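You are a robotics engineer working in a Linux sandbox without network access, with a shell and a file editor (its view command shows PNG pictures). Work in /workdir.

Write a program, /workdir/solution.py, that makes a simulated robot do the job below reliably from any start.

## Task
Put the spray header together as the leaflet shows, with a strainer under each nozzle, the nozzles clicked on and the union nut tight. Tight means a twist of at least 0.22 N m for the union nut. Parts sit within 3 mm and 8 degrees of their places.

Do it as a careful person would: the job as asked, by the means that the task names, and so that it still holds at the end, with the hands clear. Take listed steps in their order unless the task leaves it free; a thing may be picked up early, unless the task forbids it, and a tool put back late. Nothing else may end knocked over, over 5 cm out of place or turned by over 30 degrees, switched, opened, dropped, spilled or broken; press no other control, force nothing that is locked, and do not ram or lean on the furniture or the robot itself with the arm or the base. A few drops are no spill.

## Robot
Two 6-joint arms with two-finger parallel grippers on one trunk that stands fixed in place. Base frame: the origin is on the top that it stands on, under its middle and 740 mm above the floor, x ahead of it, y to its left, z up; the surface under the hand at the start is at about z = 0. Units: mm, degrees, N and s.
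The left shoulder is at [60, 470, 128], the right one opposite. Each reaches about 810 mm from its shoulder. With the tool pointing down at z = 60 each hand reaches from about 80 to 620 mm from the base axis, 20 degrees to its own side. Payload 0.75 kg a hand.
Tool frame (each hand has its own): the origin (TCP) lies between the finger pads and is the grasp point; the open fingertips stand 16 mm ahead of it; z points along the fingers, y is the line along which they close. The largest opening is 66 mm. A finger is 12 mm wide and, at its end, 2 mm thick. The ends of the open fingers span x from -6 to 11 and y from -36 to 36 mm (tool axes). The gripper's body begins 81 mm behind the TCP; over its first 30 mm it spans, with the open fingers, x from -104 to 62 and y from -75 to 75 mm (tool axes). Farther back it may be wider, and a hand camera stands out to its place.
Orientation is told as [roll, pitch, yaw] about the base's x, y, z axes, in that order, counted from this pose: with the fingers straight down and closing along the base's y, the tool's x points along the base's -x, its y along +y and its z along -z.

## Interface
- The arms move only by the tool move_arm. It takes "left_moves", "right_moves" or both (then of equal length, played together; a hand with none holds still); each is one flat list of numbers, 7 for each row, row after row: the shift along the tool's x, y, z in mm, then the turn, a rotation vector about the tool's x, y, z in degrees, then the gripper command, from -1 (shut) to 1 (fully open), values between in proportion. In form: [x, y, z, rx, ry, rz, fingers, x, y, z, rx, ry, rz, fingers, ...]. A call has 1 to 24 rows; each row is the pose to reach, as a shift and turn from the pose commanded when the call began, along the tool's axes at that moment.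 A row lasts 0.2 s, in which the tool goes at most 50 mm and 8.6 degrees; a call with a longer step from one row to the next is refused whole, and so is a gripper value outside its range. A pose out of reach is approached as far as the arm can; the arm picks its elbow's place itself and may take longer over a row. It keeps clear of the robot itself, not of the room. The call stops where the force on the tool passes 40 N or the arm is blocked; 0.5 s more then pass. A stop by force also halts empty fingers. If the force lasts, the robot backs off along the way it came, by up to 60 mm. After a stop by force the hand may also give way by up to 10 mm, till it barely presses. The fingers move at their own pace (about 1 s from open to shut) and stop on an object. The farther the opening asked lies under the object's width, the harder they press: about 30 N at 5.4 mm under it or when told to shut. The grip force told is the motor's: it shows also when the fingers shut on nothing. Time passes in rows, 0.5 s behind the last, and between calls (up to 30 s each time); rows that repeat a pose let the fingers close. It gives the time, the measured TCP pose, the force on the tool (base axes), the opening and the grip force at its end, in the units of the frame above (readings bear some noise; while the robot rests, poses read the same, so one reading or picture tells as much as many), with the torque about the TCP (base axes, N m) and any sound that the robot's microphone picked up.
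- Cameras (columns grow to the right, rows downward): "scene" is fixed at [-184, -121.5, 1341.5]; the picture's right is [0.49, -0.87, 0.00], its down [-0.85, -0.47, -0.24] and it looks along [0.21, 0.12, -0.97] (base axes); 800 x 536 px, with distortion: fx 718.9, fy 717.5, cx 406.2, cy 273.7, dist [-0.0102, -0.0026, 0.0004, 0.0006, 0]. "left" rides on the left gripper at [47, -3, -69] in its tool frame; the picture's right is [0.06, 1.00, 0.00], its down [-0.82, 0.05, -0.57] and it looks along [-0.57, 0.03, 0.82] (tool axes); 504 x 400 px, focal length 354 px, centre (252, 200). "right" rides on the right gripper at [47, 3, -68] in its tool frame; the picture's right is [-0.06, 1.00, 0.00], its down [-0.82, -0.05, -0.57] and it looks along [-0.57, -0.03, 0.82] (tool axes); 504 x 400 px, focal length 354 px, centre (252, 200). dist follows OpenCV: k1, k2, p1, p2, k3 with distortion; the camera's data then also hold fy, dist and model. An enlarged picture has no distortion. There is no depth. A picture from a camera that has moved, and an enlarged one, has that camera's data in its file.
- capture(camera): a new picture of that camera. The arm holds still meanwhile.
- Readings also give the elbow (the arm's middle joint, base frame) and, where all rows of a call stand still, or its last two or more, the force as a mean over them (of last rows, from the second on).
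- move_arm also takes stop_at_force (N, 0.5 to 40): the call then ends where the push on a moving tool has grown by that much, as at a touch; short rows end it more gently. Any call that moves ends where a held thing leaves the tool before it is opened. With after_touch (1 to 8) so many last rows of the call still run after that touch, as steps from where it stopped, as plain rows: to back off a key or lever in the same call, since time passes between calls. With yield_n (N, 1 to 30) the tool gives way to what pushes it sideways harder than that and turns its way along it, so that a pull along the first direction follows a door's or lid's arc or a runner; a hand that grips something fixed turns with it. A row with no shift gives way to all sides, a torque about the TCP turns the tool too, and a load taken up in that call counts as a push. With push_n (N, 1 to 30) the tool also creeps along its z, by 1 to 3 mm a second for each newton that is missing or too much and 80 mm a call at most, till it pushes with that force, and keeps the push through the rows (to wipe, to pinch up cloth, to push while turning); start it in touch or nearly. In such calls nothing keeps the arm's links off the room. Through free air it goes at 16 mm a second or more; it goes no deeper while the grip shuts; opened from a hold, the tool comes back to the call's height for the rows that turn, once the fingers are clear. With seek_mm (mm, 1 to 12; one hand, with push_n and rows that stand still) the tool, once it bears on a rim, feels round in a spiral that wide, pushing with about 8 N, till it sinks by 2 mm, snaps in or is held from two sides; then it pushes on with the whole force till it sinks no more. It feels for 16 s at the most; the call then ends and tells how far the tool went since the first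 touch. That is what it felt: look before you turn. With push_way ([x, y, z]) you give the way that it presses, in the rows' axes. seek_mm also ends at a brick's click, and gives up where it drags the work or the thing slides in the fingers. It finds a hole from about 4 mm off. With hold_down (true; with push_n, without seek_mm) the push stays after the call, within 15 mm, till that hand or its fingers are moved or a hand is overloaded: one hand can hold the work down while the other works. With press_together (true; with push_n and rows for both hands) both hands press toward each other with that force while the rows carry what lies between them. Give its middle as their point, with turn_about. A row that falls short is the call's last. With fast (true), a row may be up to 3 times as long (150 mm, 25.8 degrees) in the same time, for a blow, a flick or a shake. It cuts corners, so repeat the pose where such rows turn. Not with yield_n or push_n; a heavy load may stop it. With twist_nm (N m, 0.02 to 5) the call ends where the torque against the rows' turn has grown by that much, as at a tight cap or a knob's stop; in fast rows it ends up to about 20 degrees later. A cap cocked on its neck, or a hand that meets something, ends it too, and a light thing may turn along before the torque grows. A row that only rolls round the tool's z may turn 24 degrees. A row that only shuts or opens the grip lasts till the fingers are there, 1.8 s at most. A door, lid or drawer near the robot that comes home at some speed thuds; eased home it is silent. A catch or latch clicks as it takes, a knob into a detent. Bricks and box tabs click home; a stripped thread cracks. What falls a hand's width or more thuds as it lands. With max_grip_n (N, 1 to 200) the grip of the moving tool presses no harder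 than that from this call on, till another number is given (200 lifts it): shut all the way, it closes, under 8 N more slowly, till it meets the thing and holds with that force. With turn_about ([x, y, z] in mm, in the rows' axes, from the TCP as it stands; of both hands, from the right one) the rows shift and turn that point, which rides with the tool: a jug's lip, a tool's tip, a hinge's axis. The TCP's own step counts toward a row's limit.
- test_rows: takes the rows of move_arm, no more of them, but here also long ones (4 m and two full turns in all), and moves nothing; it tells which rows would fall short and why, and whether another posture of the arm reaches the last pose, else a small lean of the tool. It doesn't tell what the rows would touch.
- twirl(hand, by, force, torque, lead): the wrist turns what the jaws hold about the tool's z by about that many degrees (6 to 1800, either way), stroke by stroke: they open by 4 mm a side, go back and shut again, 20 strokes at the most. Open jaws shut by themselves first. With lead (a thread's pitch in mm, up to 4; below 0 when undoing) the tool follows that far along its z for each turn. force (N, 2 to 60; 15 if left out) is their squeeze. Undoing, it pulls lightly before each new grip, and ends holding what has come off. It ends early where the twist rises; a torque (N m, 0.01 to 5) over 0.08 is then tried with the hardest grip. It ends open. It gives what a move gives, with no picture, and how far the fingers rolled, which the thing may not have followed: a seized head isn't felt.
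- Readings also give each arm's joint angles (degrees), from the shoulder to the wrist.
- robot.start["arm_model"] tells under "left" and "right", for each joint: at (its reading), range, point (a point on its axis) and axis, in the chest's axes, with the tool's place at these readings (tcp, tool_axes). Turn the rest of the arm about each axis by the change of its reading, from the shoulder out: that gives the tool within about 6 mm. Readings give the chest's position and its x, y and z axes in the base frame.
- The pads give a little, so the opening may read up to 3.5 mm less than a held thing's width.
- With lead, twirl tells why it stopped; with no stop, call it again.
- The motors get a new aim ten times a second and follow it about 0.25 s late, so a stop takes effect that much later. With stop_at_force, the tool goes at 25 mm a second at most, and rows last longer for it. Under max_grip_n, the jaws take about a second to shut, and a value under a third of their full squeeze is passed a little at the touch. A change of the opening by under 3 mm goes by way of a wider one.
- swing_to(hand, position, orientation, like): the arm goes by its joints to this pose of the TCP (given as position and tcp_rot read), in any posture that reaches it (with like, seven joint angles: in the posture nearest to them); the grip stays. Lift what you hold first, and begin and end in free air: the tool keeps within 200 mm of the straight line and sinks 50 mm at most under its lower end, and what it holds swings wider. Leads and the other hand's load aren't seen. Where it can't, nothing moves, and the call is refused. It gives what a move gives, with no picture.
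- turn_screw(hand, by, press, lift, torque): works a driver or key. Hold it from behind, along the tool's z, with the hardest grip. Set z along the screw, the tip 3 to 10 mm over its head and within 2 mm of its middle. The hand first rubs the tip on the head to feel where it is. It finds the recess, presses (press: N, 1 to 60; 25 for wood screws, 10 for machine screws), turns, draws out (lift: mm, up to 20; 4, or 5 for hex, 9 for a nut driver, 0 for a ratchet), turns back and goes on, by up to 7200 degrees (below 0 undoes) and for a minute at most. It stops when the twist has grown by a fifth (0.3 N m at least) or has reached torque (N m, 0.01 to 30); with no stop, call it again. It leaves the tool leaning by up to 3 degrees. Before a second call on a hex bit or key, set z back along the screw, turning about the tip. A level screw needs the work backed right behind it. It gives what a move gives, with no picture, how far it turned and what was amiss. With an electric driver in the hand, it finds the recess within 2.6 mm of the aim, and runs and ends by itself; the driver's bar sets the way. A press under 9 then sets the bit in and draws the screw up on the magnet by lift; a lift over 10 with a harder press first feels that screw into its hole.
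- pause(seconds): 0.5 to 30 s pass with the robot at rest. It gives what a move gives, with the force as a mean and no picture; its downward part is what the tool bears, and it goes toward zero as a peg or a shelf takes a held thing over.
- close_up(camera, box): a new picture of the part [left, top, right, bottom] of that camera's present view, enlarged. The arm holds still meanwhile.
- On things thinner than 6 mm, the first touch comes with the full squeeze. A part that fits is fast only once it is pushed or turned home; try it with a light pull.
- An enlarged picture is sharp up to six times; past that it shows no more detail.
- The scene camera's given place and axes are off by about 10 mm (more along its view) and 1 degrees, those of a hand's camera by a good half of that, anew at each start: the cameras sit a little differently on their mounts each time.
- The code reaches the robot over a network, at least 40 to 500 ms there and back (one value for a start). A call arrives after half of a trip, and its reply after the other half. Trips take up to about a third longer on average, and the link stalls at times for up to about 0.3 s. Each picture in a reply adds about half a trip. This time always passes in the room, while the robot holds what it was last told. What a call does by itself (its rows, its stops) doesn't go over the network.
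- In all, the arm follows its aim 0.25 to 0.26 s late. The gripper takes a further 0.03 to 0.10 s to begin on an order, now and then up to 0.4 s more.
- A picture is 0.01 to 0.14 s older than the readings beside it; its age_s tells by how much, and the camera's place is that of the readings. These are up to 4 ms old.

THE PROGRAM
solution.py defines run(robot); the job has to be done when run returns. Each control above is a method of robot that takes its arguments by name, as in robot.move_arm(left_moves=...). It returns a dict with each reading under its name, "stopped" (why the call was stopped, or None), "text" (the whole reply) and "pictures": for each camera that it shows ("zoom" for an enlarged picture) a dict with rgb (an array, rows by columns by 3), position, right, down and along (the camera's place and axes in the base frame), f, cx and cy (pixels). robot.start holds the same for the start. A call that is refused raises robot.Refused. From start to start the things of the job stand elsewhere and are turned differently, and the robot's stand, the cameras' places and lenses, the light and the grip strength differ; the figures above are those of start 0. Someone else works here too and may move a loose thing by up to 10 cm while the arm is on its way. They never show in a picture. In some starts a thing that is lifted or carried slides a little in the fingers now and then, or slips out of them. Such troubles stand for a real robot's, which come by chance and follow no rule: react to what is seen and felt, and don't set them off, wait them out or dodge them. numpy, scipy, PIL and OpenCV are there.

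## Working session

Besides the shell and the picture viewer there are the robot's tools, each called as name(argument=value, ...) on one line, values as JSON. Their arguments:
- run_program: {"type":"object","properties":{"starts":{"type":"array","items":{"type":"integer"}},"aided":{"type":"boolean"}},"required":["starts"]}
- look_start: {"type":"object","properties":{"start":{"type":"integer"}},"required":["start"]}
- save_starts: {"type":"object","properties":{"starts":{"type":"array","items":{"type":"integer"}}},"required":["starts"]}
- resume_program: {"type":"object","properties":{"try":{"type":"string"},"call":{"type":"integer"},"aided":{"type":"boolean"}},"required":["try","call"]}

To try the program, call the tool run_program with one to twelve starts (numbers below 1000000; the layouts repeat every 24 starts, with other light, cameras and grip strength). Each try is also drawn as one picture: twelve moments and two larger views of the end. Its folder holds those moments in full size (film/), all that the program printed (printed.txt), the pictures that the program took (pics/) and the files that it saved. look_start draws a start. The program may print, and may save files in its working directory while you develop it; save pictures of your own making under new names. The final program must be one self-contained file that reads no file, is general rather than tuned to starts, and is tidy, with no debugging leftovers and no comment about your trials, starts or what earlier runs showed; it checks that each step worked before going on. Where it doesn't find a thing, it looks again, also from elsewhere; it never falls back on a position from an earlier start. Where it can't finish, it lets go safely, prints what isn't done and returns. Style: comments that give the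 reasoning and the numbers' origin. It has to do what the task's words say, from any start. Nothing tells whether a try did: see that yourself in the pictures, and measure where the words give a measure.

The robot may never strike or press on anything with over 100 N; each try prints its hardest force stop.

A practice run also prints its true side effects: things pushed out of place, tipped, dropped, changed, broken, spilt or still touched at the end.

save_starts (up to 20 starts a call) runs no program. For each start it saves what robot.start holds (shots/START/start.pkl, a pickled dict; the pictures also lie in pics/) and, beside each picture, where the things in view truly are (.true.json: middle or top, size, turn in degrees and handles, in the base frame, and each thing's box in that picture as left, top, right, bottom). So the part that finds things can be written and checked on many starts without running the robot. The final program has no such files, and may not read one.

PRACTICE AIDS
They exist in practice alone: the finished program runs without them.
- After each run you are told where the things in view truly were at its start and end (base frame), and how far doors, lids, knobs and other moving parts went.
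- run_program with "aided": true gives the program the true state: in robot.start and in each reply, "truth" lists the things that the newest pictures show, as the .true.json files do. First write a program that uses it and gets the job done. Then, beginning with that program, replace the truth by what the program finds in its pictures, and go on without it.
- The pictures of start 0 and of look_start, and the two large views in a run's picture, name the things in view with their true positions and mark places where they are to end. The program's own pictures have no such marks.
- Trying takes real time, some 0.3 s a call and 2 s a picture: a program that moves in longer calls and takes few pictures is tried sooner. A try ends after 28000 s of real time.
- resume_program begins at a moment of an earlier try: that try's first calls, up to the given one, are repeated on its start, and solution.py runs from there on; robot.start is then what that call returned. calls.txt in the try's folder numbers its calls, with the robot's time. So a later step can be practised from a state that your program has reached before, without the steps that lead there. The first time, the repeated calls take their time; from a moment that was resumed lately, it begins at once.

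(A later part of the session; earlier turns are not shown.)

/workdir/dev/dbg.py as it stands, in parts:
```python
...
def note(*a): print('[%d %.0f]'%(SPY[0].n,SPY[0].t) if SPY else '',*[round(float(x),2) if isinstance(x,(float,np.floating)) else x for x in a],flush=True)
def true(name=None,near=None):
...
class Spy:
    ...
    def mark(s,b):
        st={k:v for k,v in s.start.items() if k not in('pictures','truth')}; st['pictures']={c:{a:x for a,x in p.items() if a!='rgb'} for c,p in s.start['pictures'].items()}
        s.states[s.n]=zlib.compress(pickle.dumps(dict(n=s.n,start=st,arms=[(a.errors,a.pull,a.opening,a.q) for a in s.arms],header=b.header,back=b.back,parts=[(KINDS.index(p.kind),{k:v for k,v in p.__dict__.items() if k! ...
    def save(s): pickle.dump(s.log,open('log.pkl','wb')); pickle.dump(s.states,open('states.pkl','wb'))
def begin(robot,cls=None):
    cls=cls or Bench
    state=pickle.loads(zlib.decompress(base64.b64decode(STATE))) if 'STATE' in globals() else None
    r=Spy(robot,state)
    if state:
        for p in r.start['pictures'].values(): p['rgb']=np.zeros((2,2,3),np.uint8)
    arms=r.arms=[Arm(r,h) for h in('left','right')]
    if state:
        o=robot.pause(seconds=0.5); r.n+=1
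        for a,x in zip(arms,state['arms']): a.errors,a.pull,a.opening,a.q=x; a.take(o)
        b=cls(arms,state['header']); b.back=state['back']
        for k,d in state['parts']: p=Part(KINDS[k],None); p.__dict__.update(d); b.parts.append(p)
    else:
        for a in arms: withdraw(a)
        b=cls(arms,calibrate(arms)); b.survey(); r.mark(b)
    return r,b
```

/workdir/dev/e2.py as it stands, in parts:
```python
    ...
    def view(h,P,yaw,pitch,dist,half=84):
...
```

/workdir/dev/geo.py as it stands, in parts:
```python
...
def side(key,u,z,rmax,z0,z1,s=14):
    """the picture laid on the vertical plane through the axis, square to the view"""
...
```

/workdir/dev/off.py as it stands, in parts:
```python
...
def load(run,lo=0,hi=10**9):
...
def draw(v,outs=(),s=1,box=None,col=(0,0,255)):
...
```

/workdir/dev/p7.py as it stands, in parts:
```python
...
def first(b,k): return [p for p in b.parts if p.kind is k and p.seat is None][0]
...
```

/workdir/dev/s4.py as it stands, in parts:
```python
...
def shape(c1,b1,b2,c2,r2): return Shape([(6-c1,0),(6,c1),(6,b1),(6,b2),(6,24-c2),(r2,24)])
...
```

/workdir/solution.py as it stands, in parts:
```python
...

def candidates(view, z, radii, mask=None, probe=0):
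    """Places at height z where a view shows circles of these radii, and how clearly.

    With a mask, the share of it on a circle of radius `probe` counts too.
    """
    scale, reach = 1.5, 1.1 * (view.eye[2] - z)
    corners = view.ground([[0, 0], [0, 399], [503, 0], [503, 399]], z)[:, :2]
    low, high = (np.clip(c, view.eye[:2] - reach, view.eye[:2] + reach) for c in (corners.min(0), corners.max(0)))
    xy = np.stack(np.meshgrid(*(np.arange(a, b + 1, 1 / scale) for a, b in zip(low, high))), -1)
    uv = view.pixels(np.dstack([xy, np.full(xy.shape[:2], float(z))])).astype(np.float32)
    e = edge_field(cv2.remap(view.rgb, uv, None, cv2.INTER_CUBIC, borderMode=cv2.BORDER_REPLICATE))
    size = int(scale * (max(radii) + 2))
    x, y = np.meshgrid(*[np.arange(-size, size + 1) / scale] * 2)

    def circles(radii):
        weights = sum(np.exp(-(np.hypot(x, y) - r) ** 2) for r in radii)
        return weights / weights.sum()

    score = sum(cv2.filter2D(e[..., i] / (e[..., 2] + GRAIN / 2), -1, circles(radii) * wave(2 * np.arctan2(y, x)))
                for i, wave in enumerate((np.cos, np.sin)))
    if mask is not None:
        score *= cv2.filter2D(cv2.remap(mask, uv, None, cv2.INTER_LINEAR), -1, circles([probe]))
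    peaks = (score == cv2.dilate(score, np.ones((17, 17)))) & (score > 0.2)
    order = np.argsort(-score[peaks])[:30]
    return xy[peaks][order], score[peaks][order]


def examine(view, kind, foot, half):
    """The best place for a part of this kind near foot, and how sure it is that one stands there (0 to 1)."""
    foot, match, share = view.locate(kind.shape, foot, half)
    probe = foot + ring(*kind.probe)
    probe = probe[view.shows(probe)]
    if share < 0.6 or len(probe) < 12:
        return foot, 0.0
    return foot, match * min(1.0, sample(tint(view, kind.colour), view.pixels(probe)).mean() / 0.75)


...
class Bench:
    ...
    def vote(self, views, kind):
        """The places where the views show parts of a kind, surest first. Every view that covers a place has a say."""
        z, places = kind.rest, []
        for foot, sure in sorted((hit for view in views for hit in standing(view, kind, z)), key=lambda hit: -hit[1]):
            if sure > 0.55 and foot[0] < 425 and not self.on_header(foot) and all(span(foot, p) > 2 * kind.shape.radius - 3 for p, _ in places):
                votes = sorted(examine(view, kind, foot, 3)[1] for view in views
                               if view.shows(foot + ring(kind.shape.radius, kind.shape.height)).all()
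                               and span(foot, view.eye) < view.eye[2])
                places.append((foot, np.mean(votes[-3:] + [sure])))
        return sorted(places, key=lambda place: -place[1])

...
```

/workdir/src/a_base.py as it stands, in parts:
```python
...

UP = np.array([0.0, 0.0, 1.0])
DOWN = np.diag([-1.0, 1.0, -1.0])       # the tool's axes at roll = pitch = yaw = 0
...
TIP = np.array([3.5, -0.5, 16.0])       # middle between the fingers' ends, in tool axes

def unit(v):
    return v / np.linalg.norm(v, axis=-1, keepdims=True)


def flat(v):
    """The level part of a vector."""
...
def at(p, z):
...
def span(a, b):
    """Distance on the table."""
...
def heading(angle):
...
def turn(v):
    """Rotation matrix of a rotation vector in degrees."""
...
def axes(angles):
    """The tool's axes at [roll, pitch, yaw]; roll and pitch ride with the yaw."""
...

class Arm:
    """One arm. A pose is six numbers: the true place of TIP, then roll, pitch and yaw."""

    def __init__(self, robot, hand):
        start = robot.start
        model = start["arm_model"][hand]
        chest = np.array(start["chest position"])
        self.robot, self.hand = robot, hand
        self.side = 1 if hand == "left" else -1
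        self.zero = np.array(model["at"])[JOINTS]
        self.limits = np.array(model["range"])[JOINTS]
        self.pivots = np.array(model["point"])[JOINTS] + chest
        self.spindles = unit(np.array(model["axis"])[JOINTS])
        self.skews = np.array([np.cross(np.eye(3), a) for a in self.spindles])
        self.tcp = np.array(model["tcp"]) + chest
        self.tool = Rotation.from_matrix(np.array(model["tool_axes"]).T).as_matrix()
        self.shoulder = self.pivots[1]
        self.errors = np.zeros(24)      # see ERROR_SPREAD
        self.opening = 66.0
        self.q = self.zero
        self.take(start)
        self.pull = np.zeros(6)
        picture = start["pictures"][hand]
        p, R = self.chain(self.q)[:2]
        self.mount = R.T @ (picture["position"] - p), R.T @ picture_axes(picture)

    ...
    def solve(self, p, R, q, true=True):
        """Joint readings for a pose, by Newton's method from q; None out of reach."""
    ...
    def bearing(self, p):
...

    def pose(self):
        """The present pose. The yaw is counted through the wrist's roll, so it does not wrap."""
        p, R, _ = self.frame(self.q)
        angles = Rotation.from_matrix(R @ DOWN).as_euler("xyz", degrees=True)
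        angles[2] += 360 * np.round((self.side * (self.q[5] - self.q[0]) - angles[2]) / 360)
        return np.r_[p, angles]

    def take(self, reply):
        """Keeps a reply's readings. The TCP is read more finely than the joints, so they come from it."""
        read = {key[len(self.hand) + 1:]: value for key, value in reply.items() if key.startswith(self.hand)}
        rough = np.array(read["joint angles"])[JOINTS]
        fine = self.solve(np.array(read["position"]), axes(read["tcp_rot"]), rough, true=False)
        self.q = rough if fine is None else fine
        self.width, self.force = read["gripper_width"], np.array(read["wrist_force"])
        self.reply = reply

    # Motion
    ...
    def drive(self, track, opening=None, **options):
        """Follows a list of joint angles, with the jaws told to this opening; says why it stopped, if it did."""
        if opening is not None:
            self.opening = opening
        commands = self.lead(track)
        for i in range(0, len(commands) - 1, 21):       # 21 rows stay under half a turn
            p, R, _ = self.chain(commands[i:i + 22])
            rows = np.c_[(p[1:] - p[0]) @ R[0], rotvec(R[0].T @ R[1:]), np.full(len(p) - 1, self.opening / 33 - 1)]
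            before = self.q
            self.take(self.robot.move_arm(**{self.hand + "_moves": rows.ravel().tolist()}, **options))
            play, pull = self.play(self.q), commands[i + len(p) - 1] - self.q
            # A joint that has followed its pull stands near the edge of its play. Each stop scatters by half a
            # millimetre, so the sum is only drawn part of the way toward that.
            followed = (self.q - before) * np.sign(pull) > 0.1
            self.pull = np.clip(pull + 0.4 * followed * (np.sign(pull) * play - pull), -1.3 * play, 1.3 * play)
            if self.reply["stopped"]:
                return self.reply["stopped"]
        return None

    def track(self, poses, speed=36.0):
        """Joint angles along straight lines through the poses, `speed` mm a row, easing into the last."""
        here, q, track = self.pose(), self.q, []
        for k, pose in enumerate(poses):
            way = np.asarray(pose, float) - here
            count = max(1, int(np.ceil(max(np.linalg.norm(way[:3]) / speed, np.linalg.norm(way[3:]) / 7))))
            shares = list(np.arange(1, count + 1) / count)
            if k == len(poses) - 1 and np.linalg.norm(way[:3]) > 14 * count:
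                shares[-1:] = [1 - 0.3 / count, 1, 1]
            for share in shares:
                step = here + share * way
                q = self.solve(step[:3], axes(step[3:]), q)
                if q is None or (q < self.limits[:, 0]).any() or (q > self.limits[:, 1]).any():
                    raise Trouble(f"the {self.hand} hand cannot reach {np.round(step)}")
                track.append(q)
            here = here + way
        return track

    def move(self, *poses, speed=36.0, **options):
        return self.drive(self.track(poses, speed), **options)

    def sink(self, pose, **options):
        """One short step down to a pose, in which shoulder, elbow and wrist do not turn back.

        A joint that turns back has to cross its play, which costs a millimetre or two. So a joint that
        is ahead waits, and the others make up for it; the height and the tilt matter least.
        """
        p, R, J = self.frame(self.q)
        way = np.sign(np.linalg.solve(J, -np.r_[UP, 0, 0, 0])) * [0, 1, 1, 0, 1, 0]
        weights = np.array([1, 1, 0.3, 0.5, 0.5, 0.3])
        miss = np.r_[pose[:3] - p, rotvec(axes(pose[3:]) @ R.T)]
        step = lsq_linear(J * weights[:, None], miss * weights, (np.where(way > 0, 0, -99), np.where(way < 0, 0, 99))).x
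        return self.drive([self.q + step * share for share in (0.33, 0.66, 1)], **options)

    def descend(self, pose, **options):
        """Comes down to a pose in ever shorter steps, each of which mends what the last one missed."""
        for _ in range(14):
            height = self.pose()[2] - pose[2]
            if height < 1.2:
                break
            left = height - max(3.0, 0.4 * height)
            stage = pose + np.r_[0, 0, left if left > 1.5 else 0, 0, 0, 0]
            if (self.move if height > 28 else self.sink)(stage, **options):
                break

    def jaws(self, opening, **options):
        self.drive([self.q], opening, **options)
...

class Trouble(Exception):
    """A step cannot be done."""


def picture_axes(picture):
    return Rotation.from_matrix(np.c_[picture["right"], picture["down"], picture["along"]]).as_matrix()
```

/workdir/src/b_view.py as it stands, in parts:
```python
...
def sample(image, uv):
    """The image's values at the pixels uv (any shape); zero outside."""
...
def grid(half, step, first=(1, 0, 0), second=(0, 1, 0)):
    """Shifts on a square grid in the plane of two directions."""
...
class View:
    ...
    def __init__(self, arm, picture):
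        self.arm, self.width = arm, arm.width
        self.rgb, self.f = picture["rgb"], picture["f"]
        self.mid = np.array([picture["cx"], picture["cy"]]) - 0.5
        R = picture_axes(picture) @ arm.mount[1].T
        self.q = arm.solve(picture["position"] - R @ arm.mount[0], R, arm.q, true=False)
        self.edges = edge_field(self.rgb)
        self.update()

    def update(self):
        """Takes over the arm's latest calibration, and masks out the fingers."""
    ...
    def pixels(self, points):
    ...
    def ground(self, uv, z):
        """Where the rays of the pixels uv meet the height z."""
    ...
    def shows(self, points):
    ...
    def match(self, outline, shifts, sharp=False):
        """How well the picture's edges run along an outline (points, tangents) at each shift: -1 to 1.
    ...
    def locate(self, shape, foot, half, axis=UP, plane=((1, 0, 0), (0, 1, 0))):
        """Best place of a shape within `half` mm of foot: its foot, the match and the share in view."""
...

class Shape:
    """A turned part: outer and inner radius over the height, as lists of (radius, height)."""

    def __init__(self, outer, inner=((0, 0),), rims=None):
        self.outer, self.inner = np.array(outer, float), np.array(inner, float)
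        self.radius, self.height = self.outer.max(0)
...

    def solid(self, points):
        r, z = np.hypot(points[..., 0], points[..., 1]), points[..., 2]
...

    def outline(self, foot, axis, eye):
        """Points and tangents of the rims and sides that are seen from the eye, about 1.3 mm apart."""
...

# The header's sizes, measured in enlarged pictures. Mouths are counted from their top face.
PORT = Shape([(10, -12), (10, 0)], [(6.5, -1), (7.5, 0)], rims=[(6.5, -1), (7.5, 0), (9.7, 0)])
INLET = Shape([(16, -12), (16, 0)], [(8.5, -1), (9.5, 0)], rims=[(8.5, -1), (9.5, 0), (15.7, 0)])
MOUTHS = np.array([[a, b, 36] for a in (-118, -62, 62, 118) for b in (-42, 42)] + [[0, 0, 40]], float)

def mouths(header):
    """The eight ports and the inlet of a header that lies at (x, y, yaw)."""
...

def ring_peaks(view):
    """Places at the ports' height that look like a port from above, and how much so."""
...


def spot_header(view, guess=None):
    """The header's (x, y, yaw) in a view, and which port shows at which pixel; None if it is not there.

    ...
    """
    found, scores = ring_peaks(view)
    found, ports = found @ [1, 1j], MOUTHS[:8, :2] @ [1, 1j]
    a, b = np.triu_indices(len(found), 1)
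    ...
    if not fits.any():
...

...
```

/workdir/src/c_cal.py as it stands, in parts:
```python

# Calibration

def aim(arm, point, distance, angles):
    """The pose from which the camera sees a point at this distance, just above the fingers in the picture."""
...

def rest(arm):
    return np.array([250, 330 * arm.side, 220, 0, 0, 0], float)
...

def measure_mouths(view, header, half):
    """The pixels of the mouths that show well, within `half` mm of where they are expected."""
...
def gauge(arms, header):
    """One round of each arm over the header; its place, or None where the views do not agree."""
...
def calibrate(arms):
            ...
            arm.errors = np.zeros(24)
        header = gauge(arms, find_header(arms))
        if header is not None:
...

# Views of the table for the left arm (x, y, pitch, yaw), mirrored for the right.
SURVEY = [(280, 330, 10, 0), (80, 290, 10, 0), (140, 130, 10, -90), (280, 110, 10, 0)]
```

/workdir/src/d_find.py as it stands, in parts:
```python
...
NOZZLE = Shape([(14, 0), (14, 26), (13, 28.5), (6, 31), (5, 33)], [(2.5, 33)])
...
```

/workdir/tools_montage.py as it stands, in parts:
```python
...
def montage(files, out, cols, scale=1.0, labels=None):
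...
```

```bash
cd /workdir; cat > dev/h1.py <<'E'
exec(open('/workdir/dev/off.py').read())
ST=Shape([(5,0),(6,1),(6,6),(6,18),(6,23),(5,24)])
def refine(view, shape, place, x, spread):
    """Draws an outline onto the nearest edges; place(x) gives foot and axis, x is expected within spread of zero."""
    rgb=view.rgb.astype(np.float32)
    for reach in (0.8,0.5,0.3):
        foot,axis=place(x)
        points,tangents=shape.outline(foot,axis,view.eye)
        uv=view.pixels(points); normals=unit(view.pixels(points+0.1*tangents)-uv)[:,::-1]*[1,-1]
        half=max(1.2,reach*view.f/np.linalg.norm(foot-view.eye))
        steps=np.arange(-half,half+0.01,0.1)
        a,b=(sample(rgb,uv[:,None]+(steps[:,None]+s)*normals[:,None]) for s in(-0.8,0.8))
        contrast=np.linalg.norm(a-b,axis=2)
        best=contrast.argmax(1); w=np.tanh(contrast.max(1)/25)*(best>0)*(best<len(steps)-1)
        found=uv+steps[best,None]*normals
        def costs(y):
            f,a=place(y); P=f+(points-foot)@turn(np.degrees(np.cross(axis,a))).T
            m=((view.pixels(P)-found)*normals).sum(1)/0.5
            return np.r_[0.5*w*np.sign(m)*np.sqrt(np.log1p(m*m)),y/spread]
        r=least_squares(costs,x,max_nfev=10); x=r.x
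    return x,np.sqrt(np.diag(np.linalg.inv(r.jac.T@r.jac))),(w>0.5).mean()
def held(v,shape,h):
    h=np.array(h,float)
    def place(x):
        T=turn([0,x[3],0]); return v.tip+v.tool@(T@h+x[:3]), v.tool@T@[0,0,-1]
    best=None
    for dz in(-3,0,3,6):
        for t in range(-16,17,4):
            f,a=place(np.array([0,0,dz,t])); S=np.array([[a_,b_,0] for a_ in np.arange(-7,7.1,.3) for b_ in(-.3,0,.3)])
            m=v.match(shape.outline(f,a,v.eye),S@v.tool.T)-0.002*abs(t)-0.005*abs(dz)
            if best is None or m.max()>best[0]: best=m.max(),np.r_[S[m.argmax()]+[0,0,dz],t]
    x,s,sh=refine(v,shape,place,best[1],np.array([3,.5,3,4]))
    f,a=place(x); o=shape.outline(f,a,v.eye)
    print(v.n,round(best[0],2),best[1],'->',(f-v.tip)@v.tool,round(x[3],1),'sd',s,round(sh,2),v.match(o,np.zeros((1,3))))
    u=v.pixels(f+a*shape.height/2).astype(int); k=int(100*v.f/354*(1 if v.f<400 else .5))
    return cv2.resize(draw(v,[o[0]],3,(u[0]-k,u[1]-k,u[0]+k,u[1]+k)),(450,450))
if __name__=='__main__':
    arms,V,L=load('026_start0'); I=[]
    for i in(1,4,5): I.append(held(V[i],ST,[.22,0,13.72]))
    for i in(8,9): I.append(held(V[i],NOZZLE,[.09,0,12.12]))
    arms,V,L=load('016_start0',69)
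    for v in V: print(v.n,v.arm.hand,v.width,v.tip)
    arms,V,L=load('017_start0')
    for v in V: print(v.n,v.arm.hand,v.width,v.tip)
    montage(I,'tmp/m.png',5)
E
rm -f tmp/m.png; time python3 dev/h1.py; grep -h held runs/01[67]_start0/printed.txt runs/02[0-5]*/printed.txt
```

```text
14 0.73 [-0.7  0.   0.   0. ] -> [-0.38  0.07 13.19] -0.1 sd [0.1  0.02 0.2  0.19] 0.79 [0.77]
22 0.74 [-2.2  0.3  3.   0. ] -> [-1.28  0.08 15.48] 0.2 sd [0.29 0.05 0.61 0.47] 0.8 [0.74]
29 0.74 [-3.1  0.3  3.  -4. ] -> [-3.31  0.11 14.38] -6.8 sd [0.29 0.05 0.59 0.56] 0.7 [0.74]
45 0.58 [-0.1  0.   0.   0. ] -> [ 0.58  0.02 11.84] 0.4 sd [0.17 0.05 0.25 0.42] 0.5 [0.58]
66 0.34 [5.3 0.  0.  8. ] -> [ 6.14 -0.17 12.88] 6.0 sd [0.19 0.07 0.54 0.61] 0.22 [0.32]
70 left 31.9 [339.01 170.27  79.44]
78 left 14.7 [216.67  59.24  97.21]
89 left 14.6 [205.54  60.54  40.44]
92 left 25.4 [205.01  64.76 125.98]
94 left 45.5 [338.7  124.09  59.57]
102 left 28.6 [221.66  59.79  98.04]
113 left 28.6 [202.17  59.51  40.62]
116 left 39.6 [200.1   61.87 126.96]
2 left 38.5 [356.76  57.01  93.12]
10 left 21.6 [224.1   59.47 112.88]
18 left 21.6 [203.99  60.07  63.22]
21 left 32.8 [203.96  60.53 130.26]
[78 183] held [ 1.24 -0.07 16.29] [ 1.19  0.   16.29] 0.82 0.61
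[102 209] held [-1.55 -0.    0.79] [-1.13  0.    0.79] 0.84 0.78
[127 236] held [ 0.41  0.04 15.83] [ 1.2   0.   15.83] 0.9 0.68
[151 267] held [ 1.06 -0.11  1.7 ] [0.85 0.   1.7 ] 0.75 0.8
[193 324] held [ 2.53 -0.2  15.82] [ 0.09  0.   15.82] 0.63 0.43
[218 357] held [-0.42  0.03 11.2 ] [-0.19  0.   11.2 ] 0.69 0.69
real	0m4.275s
user	0m2.824s
sys	0m1.663s
```

View /workdir/tmp/m.png

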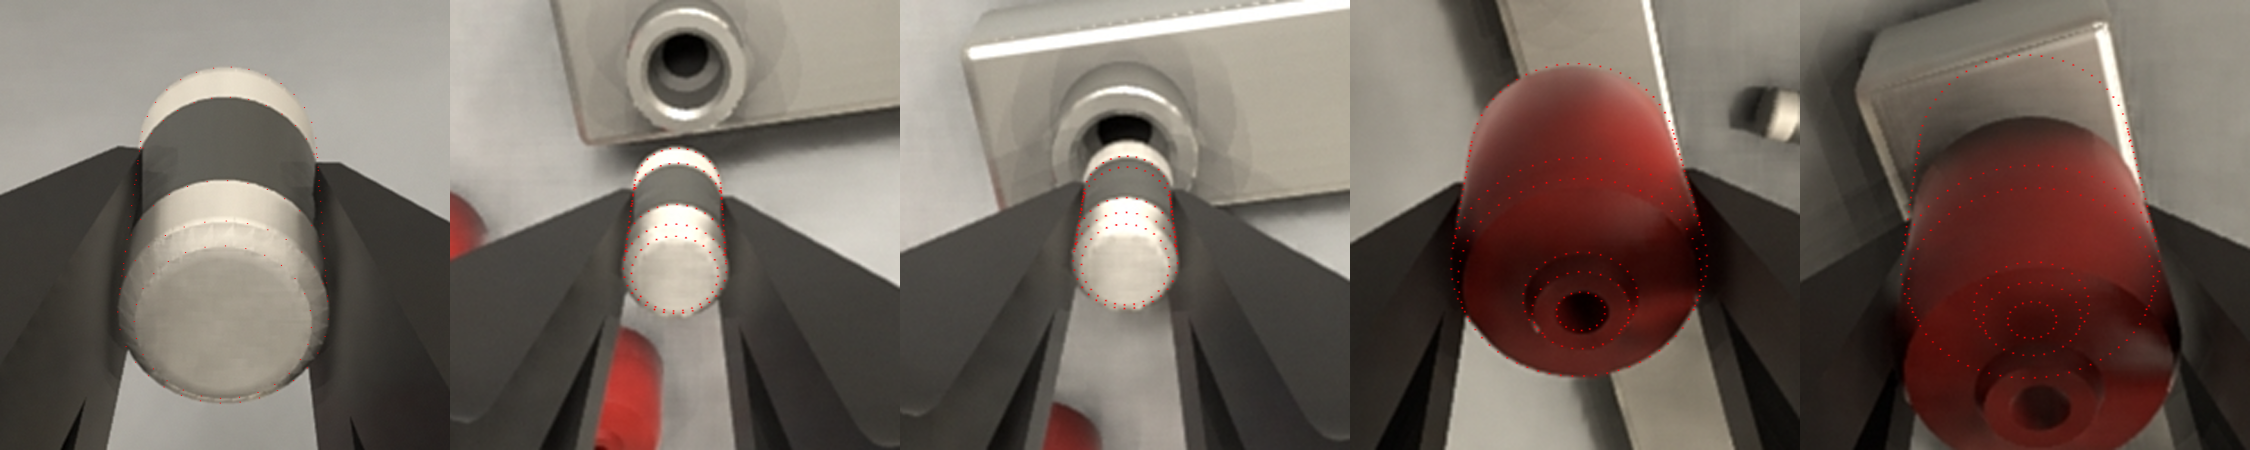

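```bash
cd /workdir; cp -r src src_old; python3 - <<'E'
import re
s=open('src/a_base.py').read()
s=s.replace('''UP = np.array([0.0, 0.0, 1.0])''','''UP = np.array([0.0, 0.0, 1.0])''')
s=s.replace('''

def unit(v):''','''

class Trouble(Exception):
    """A step did not go as it should."""


def unit(v):''',1)
s=s.replace('''class Trouble(Exception):
    """A step cannot be done."""


def picture_axes(picture):
    return Rotation.from_matrix(np.c_[picture["right"], picture["down"], picture["along"]]).as_matrix()
''','')
s=s.replace('''

class Arm:''','''

def picture_axes(picture):
    return Rotation.from_matrix(np.c_[picture["right"], picture["down"], picture["along"]]).as_matrix()


class Arm:''',1)
s=s.replace('''        self.opening = 66.0
''','''        self.opening = 66.0
        self.grip = None                # how it holds a part, if it holds one
''')
s=s.replace('''    def pose(self):
''','''    def reaches(self, pose, limit=594):
        """Whether a pose lies within the arm's length and 3 degrees inside its joints' ranges."""
        if self.stretch(pose) > limit:
            return False
        base = -self.side * self.bearing(pose)
        q = self.solve(pose[:3], axes(pose[3:]), np.array([base, 0, 90, 0, 90, base + self.side * pose[5]]))
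        return q is not None and (q > self.limits[:, 0] + 3).all() and (q < self.limits[:, 1] - 3).all()

    def pose(self):
''')
s=s.replace('''        self.width, self.force = read["gripper_width"], np.array(read["wrist_force"])
        self.reply = reply
''','''        self.width, self.reply = read["gripper_width"], reply
        self.push, self.twist = read["wrist_force"][2], read["moment"][2]       # upward, and about the upright
''')
s=s.replace('''"""Follows a list of joint angles, with the jaws told to this opening; says why it stopped, if it did."""''','''"""Follows a list of joint angles, with the jaws told to this opening."""''')
s=s.replace('''                return self.reply["stopped"]
        return None
''','''                raise Trouble(f"the {self.hand} hand was stopped: {self.reply['stopped']}")
            if self.grip and self.width < self.grip.kind.width - 5:
                raise Trouble(f"the {self.grip.kind.name} is no longer in the {self.hand} hand")
''')
s=s.replace('''        return self.drive(self.track(poses, speed), **options)''','''        self.drive(self.track(poses, speed), **options)''')
s=s.replace('''    def sink(self, pose, **options):''','''    def sink(self, pose):''')
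s=s.replace('''        return self.drive([self.q + step * share for share in (0.33, 0.66, 1)], **options)''','''        self.drive([self.q + step * share for share in (0.33, 0.66, 1)])''')
s=s.replace('''    def descend(self, pose, **options):''','''    def descend(self, pose):''')
s=s.replace('''            if (self.move if height > 28 else self.sink)(stage, **options):
                break

''','''            (self.move if height > 28 else self.sink)(stage)

    def press(self, home, force, step=2.2):
        """Steps down toward a pose and past it, until something pushes back this hard or a snap is heard.

        Says how high above that pose the hand then stands. The soft joints add some 2.5 N for each mm.
        """
        free, snapped = self.push, False
        for _ in range(40):
            height = self.pose()[2] - home[2]
            if self.push - free > force or snapped or height < -7:
                break
            self.sink(home + np.r_[0, 0, height - step, 0, 0, 0])
            snapped = "snap" in self.reply["text"]
            note("  press", self.pose()[:3] - home[:3], self.push - free, snapped)
        return self.pose()[2] - home[2], snapped

    def roll(self, angle, lead=0.0, **options):
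        """Turns the wrist alone, going down by `lead` mm a turn; says whether the turn was stopped."""
        for part in np.diff(np.linspace(0, angle, int(abs(angle) // 151) + 2)):
            turns = np.linspace(0, part, int(abs(part) // 24) + 2)[1:]
            rows = [[0, 0, lead * a / 360, 0, 0, a, self.opening / 33 - 1] for a in turns]
            self.take(self.robot.move_arm(**{self.hand + "_moves": np.ravel(rows).tolist()}, **options))
            if self.reply["stopped"]:
                return True
        return False

''')
s=s.rstrip()+'\n'
open('src/a_base.py','w').write(s)

s=open('src/b_view.py').read()
d=open('src/d_find.py').read()
cand=d[d.index('def candidates('):d.index('def examine(')]
s=s[:s.index('def ring_peaks(')]+s[s.index('def spot_header('):]
s=s.replace("# The header's sizes",cand+"# The header's sizes")
s=s.replace('def spot_header(view, guess=None):','def spot_header(view, guess=None, tops=(EMPTY_PORT,)):')
s=s.replace('''    found, scores = ring_peaks(view)
''','''    found, scores = (np.concatenate(part) for part in zip(*(candidates(view, z, radii) for z, radii in tops)))
    found, scores = found[scores > 0.33], scores[scores > 0.33]
''')
s=s.replace('''MOUTHS = ''','''EMPTY_PORT = 36, (6.8, 9.7)     # height and radii of the circles that it shows from above
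MOUTHS = ''')
s=s.replace('''    def solid(self, points):''','''    def above(self, z):
        """What sticks out of a hole this deep."""
        outer = [(np.interp(z, *self.outer.T[::-1]), z), *self.outer[self.outer[:, 1] > z]]
        return Shape(outer, self.inner, list(self.rims[self.rims[:, 1] > z]))

    def solid(self, points):''')
s=s.replace('''

class Shape:''','''
    def refine(self, shape, place, x, spread):
        """Draws a shape's outline onto the nearest edges, to a fraction of a pixel.

        place(x) gives its foot and axis; x starts close by, and is expected within `spread` of zero.
        """
        for reach in (0.8, 0.5, 0.3):
            foot, axis = place(x)
            points, tangents = shape.outline(foot, axis, self.eye)
            uv = self.pixels(points)
            normals = unit(self.pixels(points + 0.1 * tangents) - uv)[:, ::-1] * [1, -1]
            steps = np.linspace(-1, 1, 61) * max(1.2, reach * self.f / np.linalg.norm(foot - self.eye))
            one, other = (sample(self.rgb.astype(np.float32), uv[:, None] + (steps[:, None] + gap) * normals[:, None])
                          for gap in (-0.8, 0.8))
            contrast = np.linalg.norm(one - other, axis=2)
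            best = contrast.argmax(1)
            weights = 0.5 * np.tanh(contrast.max(1) / 25) * (best % 60 > 0)

            def costs(x):
                new_foot, new_axis = place(x)
                moved = new_foot + (points - foot) @ turn(np.degrees(np.cross(new_axis, axis)))
                m = 2 * (((self.pixels(moved) - uv) * normals).sum(1) - steps[best])
                return np.r_[weights * np.sign(m) * np.sqrt(np.log1p(m * m)), x / spread]

            x = least_squares(costs, x, max_nfev=10).x
        return x


class Shape:''',1)
open('src/b_view.py','w').write(s)

s=open('src/c_cal.py').read()
a=s.index('def rest(arm):'); b=s.index('def measure_mouths(')
s=s[:a]+'''def climb(arm, pose):
    """Two poses on the way from a pose to the travelling height: straight up, then drawn in where the reach ends."""
    pose = np.array(pose, float)
    while pose[2] < ALOFT and arm.stretch(pose) < 597:
        pose[2] += 2
    top = np.r_[pose[:2], max(pose[2], ALOFT), pose[3:]]
    while arm.stretch(top) > 599:
        top[:3] += 2 * unit(flat(arm.shoulder - top[:3]))
    return pose, top


def in_the_open(arm, pose):
    """The nearest pose where the hand can turn freely: clear of the trunk, the leaflet and its own shoulder."""
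    x = max(np.clip(pose[0], 160, 300), arm.shoulder[0] + np.sqrt(max(230 ** 2 - (pose[1] - arm.shoulder[1]) ** 2, 0)))
    middle = arm.bearing((x, pose[1]))
    return climb(arm, [x, *pose[1:3], 0, 0, np.clip(pose[5], middle - 165, middle + 165)])[1]


def travel(arm, goal, **options):
    """Takes the hand up, across the open middle of the table and down to a pose."""
    here = arm.pose()
    way = []
    if span(here, goal) > 10 or abs(here - goal)[3:].max() > 10:
        way = [*climb(arm, here), in_the_open(arm, here), in_the_open(arm, goal), *climb(arm, goal)[::-1]]
    arm.move(*way, goal, **options)
    if np.linalg.norm((arm.pose() - goal)[:3]) > 20:
        raise Trouble(f"the {arm.hand} hand did not get to {np.round(goal[:3])}")


def withdraw(arm):
    """Parks the arm high up on its own side."""
    rest = np.array([290, 400 * arm.side, 220, 0, 0, 0], float)
    if np.linalg.norm((arm.pose() - rest)[:3]) > 20:
        travel(arm, rest)


def overlook(arms, x, y, pitch, yaw, distance=330):
    """A view of a place on the table from high above, taken by the arm on that side."""
    arm, other = arms if y > 0 else arms[::-1]
    withdraw(other)
    travel(arm, aim(arm, np.array([x, y, 0]), distance, [0, pitch, yaw]))
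    return arm.look()


def find_header(arms, tops=(EMPTY_PORT,)):
    """The header's rough place, and the view that shows it."""
    for x, y, yaw in ((210, 40, 0), (210, -80, 0), (230, 130, -30), (230, -130, 30), (290, 40, 0), (150, -40, 60)):
        view = overlook(arms, x, y, 8, yaw, 355)
        spotted = spot_header(view, tops=tops)
        if spotted:
            return spotted[0], view
    raise Trouble("the header was not found")


'''+s[b:]
s=s.replace('''# Calibration

''','''# Getting about

ALOFT = 125     # at this height of the fingers, what they hold clears the fitted hose tail (91 mm)


''')
s=s.replace('def measure_mouths(','# Calibration\n\ndef measure_mouths(')
s=s.replace('gauge(arms, find_header(arms))','gauge(arms, find_header(arms)[0])')
s=s[:s.index('# Views of the table for the left arm')].rstrip()+'\n'
open('src/c_cal.py','w').write(s)

s=open('src/a_base.py').read()
s=s.replace('''            way = np.asarray(pose, float) - here
            count''','''            way = np.asarray(pose, float) - here
            if k < len(poses) - 1 and abs(way).max() < 1:
                continue
            count''')
open('src/a_base.py','w').write(s)
E
cat > src/d_find.py <<'E'


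# The parts

class Kind:
    """A sort of part. Its profile was measured in enlarged pictures.

    probe: a ring (radius, height) on its top that shows its colour. rims: radii of the circles seen there.
    grip: the fingertips' height over its foot. sunk: how much of it a hole may hide.
    meets, seat: its foot's height over the table where it first meets its place, and where it is home.
    """

    def __init__(self, name, colour, shape, probe, rims, grip, meets, seat, sunk=0):
        self.name, self.colour, self.shape, self.probe, self.rims = name, colour, shape, probe, rims
        self.grip, self.meets, self.seat = grip, meets, seat
        self.upper = shape.above(sunk) if sunk else shape
        self.width = 2 * np.interp(grip + 1, *shape.outer.T[::-1])


NOZZLE = Shape([(14, 0), (14, 26), (13, 28.5), (6, 31), (5, 33)], [(2.5, 33)])
RESTRICTOR = Kind("flow restrictor", "green", Shape([(8, 0), (8, 28)], [(3, 28)]), (5.5, 28), (8, 3), 19, 40, 24, 16)
WASHER = Kind("washer", "dark", Shape([(15, 0), (15, 8)], [(9, 0), (9, 8)]), (12, 8), (15, 9), 2, 52, 40)
TAIL = Kind("hose tail", "brass", Shape([(15, 0), (15, 3), (11.4, 3), (11.4, 37), (9.7, 43)], [(7, 43)]),
            (8.4, 43), (9.7, 7), 22, 52, 48)
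NUT = Kind("union nut", "grey", Shape([(21.6, 0), (21.6, 19), (20, 22)], [(12.1, 22)]), (16, 22), (20.5, 12), 6, 91, 43)
STRAINER = Kind("strainer", "white", Shape([(5, 0), (6, 1), (6, 6), (6, 18), (6, 23), (5, 24)]), (3, 24), (5.7,), 15, 36, 24, 12)
BLUE = Kind("blue nozzle", "blue", NOZZLE, (9, 28), (13.5,), 12, 48, 24)
RED = Kind("red nozzle", "red", NOZZLE, (9, 28), (13.5,), 12, 48, 24)

# The leaflet: the order of its steps, and what goes on each mouth (blue inside, red outside, then the inlet).
KINDS = [RESTRICTOR, WASHER, TAIL, NUT, STRAINER, BLUE, RED]
STACKS = [[STRAINER, BLUE if abs(a) < 90 else RED] for a, _, _ in MOUTHS[:8]] + [KINDS[:4]]


class Part:
    """A loose part: where its foot is and which way its axis points."""

    def __init__(self, kind, foot, axis=UP):
        self.kind, self.foot, self.axis = kind, foot, axis


def tint(view, colour):
    """Mask of the pixels of a colour. The limits lie about halfway between the parts' colours and grey."""
    if not view.tints:
        g = np.log(view.rgb.astype(np.float32) + 10)
        red, blue, light = g[..., 0] - g[..., 1], g[..., 2] - g[..., 1], g.mean(2)
        light = light - np.percentile(light[view.free > 0][::20], 60)
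        plain = (abs(red) < 0.2) & (abs(blue) < 0.25)
        view.tints = {"red": (red > 0.5) & (blue > -0.4), "blue": (blue > 0.3) & (red < -0.2),
                      "green": (red < -0.3) & (blue < -0.2), "brass": (red > 0.08) & (red < 0.45) & (blue < -0.28),
                      "plain": plain, "white": plain & (light > -0.15), "grey": plain & (light < -0.1),
                      "dark": plain & (light < -0.45)}
    return view.tints[colour] * view.free


def share_of(view, colour, points):
    """The share of the visible points that show a colour."""
    points = points[view.shows(points)]
    return float(sample(tint(view, colour), view.pixels(points)).mean()) if len(points) else 0.0


def ring(r, z=0.0, count=24):
    return np.array([r * heading(a) + z * UP for a in np.arange(count) * 360 / count])


def examine(view, kind, foot, half):
    """The best place for an upright part near foot, and how sure it is that one stands there (0 to 1)."""
    foot, match, share = view.locate(kind.upper, foot, half)
    return foot, (share > 0.55) * match * min(1.0, share_of(view, kind.colour, foot + ring(*kind.probe)) / 0.75)


def standing(view, kind):
    """All parts of a kind that stand in a view: (foot, sureness). Strainers in their tray stand 4 mm up."""
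    z = 4.0 * (kind is STRAINER)
    places, _ = candidates(view, z + kind.probe[1], kind.rims, tint(view, kind.colour), kind.probe[0])
    found = []
    for p in places:
        raised = z and share_of(view, "plain", at(p, 0) + ring(14, 13)) < 0.5
        found.append(examine(view, kind, view.ground(view.pixels(at(p, z + kind.probe[1])), z * raised + kind.probe[1]) - kind.probe[1] * UP, 3))
    return [(foot, sure) for foot, sure in found if sure > 0.55]


def bare(view, spot, radius):
    """Whether a view shows nothing but the plain table round a spot."""
    points = grid(radius, 1.5)
    points = spot + points[np.linalg.norm(points, axis=1) < radius]
    seen = points[view.shows(points)]
    return (len(seen) > 0.6 * len(points) and share_of(view, "plain", seen) > 0.97
            and (sample(view.edges, view.pixels(seen))[:, 2] > 0.04 ** 2).mean() < 0.015)


class Grip:
    """How a part sits between the fingers.

    slant: the tool's pitch while the part is upright. foot: the part's foot from TIP, in tool axes.
    """

    def __init__(self, kind, slant):
        self.kind, self.slant = kind, slant
        if abs(slant) < 30:
            self.foot = -kind.grip * self.axis()
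        else:       # from the side: round its middle, with the fingertips just past its axis
            self.foot = -0.55 * kind.shape.height * self.axis() - 3 * UP

    def axis(self):
        return turn([0, -self.slant, 0]) @ -UP

    def pose(self, foot, axis, yaw):
        """The hand's pose that gives the part this foot and axis."""
        pitch = (self.slant + np.degrees(np.arctan2(axis @ heading(yaw), axis[2])) + 180) % 360 - 180
        return np.r_[foot - axes([0, pitch, yaw]) @ self.foot, 0, pitch, yaw]

    def measure(self, arm, view):
        """Finds the part in an enlarged picture, since it may have slid or swung between the pads."""
        def place(x):
            swing = turn([0, -x[3], 0])
            return view.tip + view.tool @ (swing @ self.foot + x[:3]), view.tool @ swing @ self.axis()

        shape, shifts, tries = self.kind.shape, grid(8, 0.3, second=(0, 0, 0))[::55], []
        for depth in (-3, 0, 3, 6):
            for swing in range(-20, 21, 4):
                x = np.array([0, 0, depth, swing])
                match = view.match(shape.outline(*place(x), view.eye), shifts @ view.tool.T)
                match -= 0.002 * abs(swing) + 0.005 * abs(depth) + 0.005 * abs(shifts[:, 0])
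                tries.append((match.max(), x + np.r_[shifts[match.argmax()], 0]))
        match, x = max(tries, key=lambda one: one[0])
        uv = view.pixels(shape.outline(*place(x), view.eye)[0])
        middle, half = (uv.min(0) + uv.max(0)) / 2, (np.ptp(uv, axis=0) / [504, 400]).max() * 0.6 * np.array([504, 400])
        view = arm.look(np.clip([middle - half, middle + half], 0, [504, 400]).astype(int).ravel().tolist())
        rough = x
        x = view.refine(shape, place, x, np.array([3, 0.5, 3, 4]))
        note("  held", self.foot, self.slant, match, rough, x)
        if match > 0.35:
            self.foot, self.slant = (place(x)[0] - view.tip) @ view.tool, self.slant + x[3]
E
sed -i 's/        self.edges = edge_field(self.rgb)/        self.edges, self.tints = edge_field(self.rgb), None/' src/b_view.py
cat > src/e_world.py <<'E'


# The table

# Points on the camera and on the gripper's body, from TIP in tool axes.
BODY = np.array([(x, y, -78) for x in (30, 50) for y in (-20, 0, 20)]
                + [(x, y, -h) for h in (97, 127) for x in np.linspace(-107, 59, 9) for y in np.linspace(-75, 75, 8)])

# Views that cover the left half of the table (x, y, pitch, yaw); mirrored for the right.
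SURVEY = [(280, 330, 10, 0), (80, 290, 10, 0), (140, 130, 10, -90), (280, 110, 10, 0)]


def hand_points(opening):
    """BODY, and points on the fingers, which widen toward the hand."""
    return np.vstack([BODY, [(x, side * y, -h) for h in (0, 6, 13, 22, 32, 45, 60, 78) for side in (-1, 1)
                             for x in (-5 - 0.35 * h, 0, 5 + 0.3 * h)
                             for y in (opening / 2, min(opening / 2 + 1.5 + 0.58 * h, 75))]])


class Bench:
    """What is known of the table: the header and what is on it, the loose parts, and the room among them."""

    def __init__(self, arms, header):
        self.arms, self.header, self.parts = arms, header, []
        self.level = [0] * 9        # how many parts of its stack each mouth has
        self.fast = set()           # the mouths whose nozzle has clicked or whose nut is tight
        self.taken = []             # spots that turned out not to be bare
        self.back = 360.0           # the leaflet's foot is at least this far ahead

    def missing(self, kind):
        return [k for k, stack in enumerate(STACKS) if kind in stack[self.level[k]:]]

    def posts(self, but=None):
        """Everything on the table as upright cylinders (x, y, radius, top), but for what stands at one place."""
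        bars = [(a, b, 0) for a in np.linspace(-130, 130, 21) for b in (-42, 42)]
        things = [(p, 18, 24) for p in bars @ turn([0, 0, self.header[2]]).T + at(self.header, 0)]
        things.append((self.header, 33, 28))
        for k, mouth in enumerate(mouths(self.header)):
            things.append((mouth, 16 if k == 8 else 10, mouth[2]))
            things += [(mouth, kind.width / 2, kind.seat + kind.shape.height) for kind in STACKS[k][:self.level[k]]]
        for part in self.parts:
            shape = part.kind.shape
            if part.foot is not but:
                things += [(p, shape.radius, p[2] + shape.radius * span(part.axis, UP))
                           for p in np.linspace(part.foot, part.foot + shape.height * part.axis, 3)]
        things += [((0, 0), 50, 70), ((0, 0), 18, 2000)]        # the trunk
        things += [(arm.shoulder, *size) for arm in self.arms for size in ((105, 25), (55, 170))]
        return np.array([(p[0], p[1], r, top) for p, r, top in things if but is None or span(p, but) > 3])

    def room(self, pose, hand, posts):
        """The least distance in mm between the hand's points in this pose and anything else."""
        p = pose[:3] + hand @ axes(pose[3:]).T
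        aside = np.hypot(p[:, None, 0] - posts[:, 0], p[:, None, 1] - posts[:, 1]) - posts[:, 2]
        leaflet = 0.9 * (self.back + 0.42 * p[:, 2] - p[:, 0])       # it leans back by 24 degrees
        return min(np.maximum(aside, p[:, None, 2] - posts[:, 3]).min(), leaflet.min(), p[:len(BODY), 2].min())

    def on_header(self, p):
        a, b, _ = abs(flat(p - at(self.header, 0)) @ turn([0, 0, self.header[2]]))
        return (a < 140 and abs(b - 42) < 15) or (a < 25 and b < 42)

    # Looking at the header

    def sight(self, view, k, half, level=None):
        """Where a view shows the top of mouth k's stack, and how surely it is what it should be."""
        mouth, level = mouths(self.header)[k], self.level[k] if level is None else level
        if level == 0:
            foot, match, share = view.locate(INLET if k == 8 else PORT, mouth, half)
            return foot, match * (share > 0.55)
        kind = STACKS[k][level - 1]
        heights = {NUT: (43, 37), BLUE: (30, 24), RED: (30, 24)}.get(kind, (kind.seat,))       # loose, and fast
        return max((examine(view, kind, at(mouth, z), half) for z in heights), key=lambda hit: hit[1])

    def align(self, view):
        """Fits the header's place to the ports that a view shows; says how well they showed."""
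        hits = [self.sight(view, k, 6) for k in range(8)]
        good = [k for k, (_, sure) in enumerate(hits) if sure > 0.45]
        if len(good) < 4:
            return 0.0
        seen, drawn = np.array([hits[k][0][:2] for k in good]) @ [1, 1j], MOUTHS[good, :2] @ [1, 1j]
        angle = np.angle(np.vdot(drawn - drawn.mean(), seen - seen.mean()))
        middle = (seen - drawn * np.exp(1j * angle)).mean()
        self.header = np.array([middle.real, middle.imag, np.degrees(angle)])
        return sum(sure for _, sure in hits)

    def inspect(self):
        """Finds the header anew, and sees what is on each mouth."""
        tops = {(STACKS[k][n - 1].seat + STACKS[k][n - 1].probe[1], STACKS[k][n - 1].rims) if n else EMPTY_PORT
                for k, n in enumerate(self.level[:8])}
        old = self.header[2]
        found, view = find_header(self.arms, tops)
        fits = []
        for yaw in (found[2], found[2] + 180):      # its two ends differ only by what is on them
            self.header = np.r_[found[:2], yaw]
            fits.append((self.align(view) + 0.2 * np.cos(np.radians(yaw - old)), self.header))
        self.header = max(fits, key=lambda fit: fit[0])[1]
        ends = mouths(self.header)[:8].reshape(2, 4, 3).mean(1)
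        views = [overlook(self.arms, *p[:2], 0, -90 * np.sign(p[1]), 270) for p in ends]
        for k, stack in enumerate(STACKS):
            now = self.level[k]
            sure = {n: max(self.sight(view, k, 3, n)[1] for view in views) for n in range(len(stack) + 1) if abs(n - now) < 2}
            note("inspect", k, now, {n: round(float(s), 2) for n, s in sure.items()})
            if sure.get(now + 1, 0) > 0.6:
                self.level[k] += 1
            elif sure[now] < 0.3 and sure.get(now - 1, 0) > 0.6:
                self.level[k] -= 1
                self.fast.discard(k)

    # Looking for the loose parts

    def vote(self, views, kind):
        """The places where the views show parts of a kind, surest first. Every view that covers a place has a say."""
        places, shape = [], kind.shape
        for foot, sure in sorted((hit for view in views for hit in standing(view, kind)), key=lambda hit: -hit[1]):
            if foot[0] < 425 and not self.on_header(foot) and all(span(foot, p) > 2 * shape.radius - 3 for p, _ in places):
                votes = sorted(examine(view, kind, foot, 3)[1] for view in views
                               if view.shows(foot + ring(shape.radius, shape.height)).all() and span(foot, view.eye) < view.eye[2])
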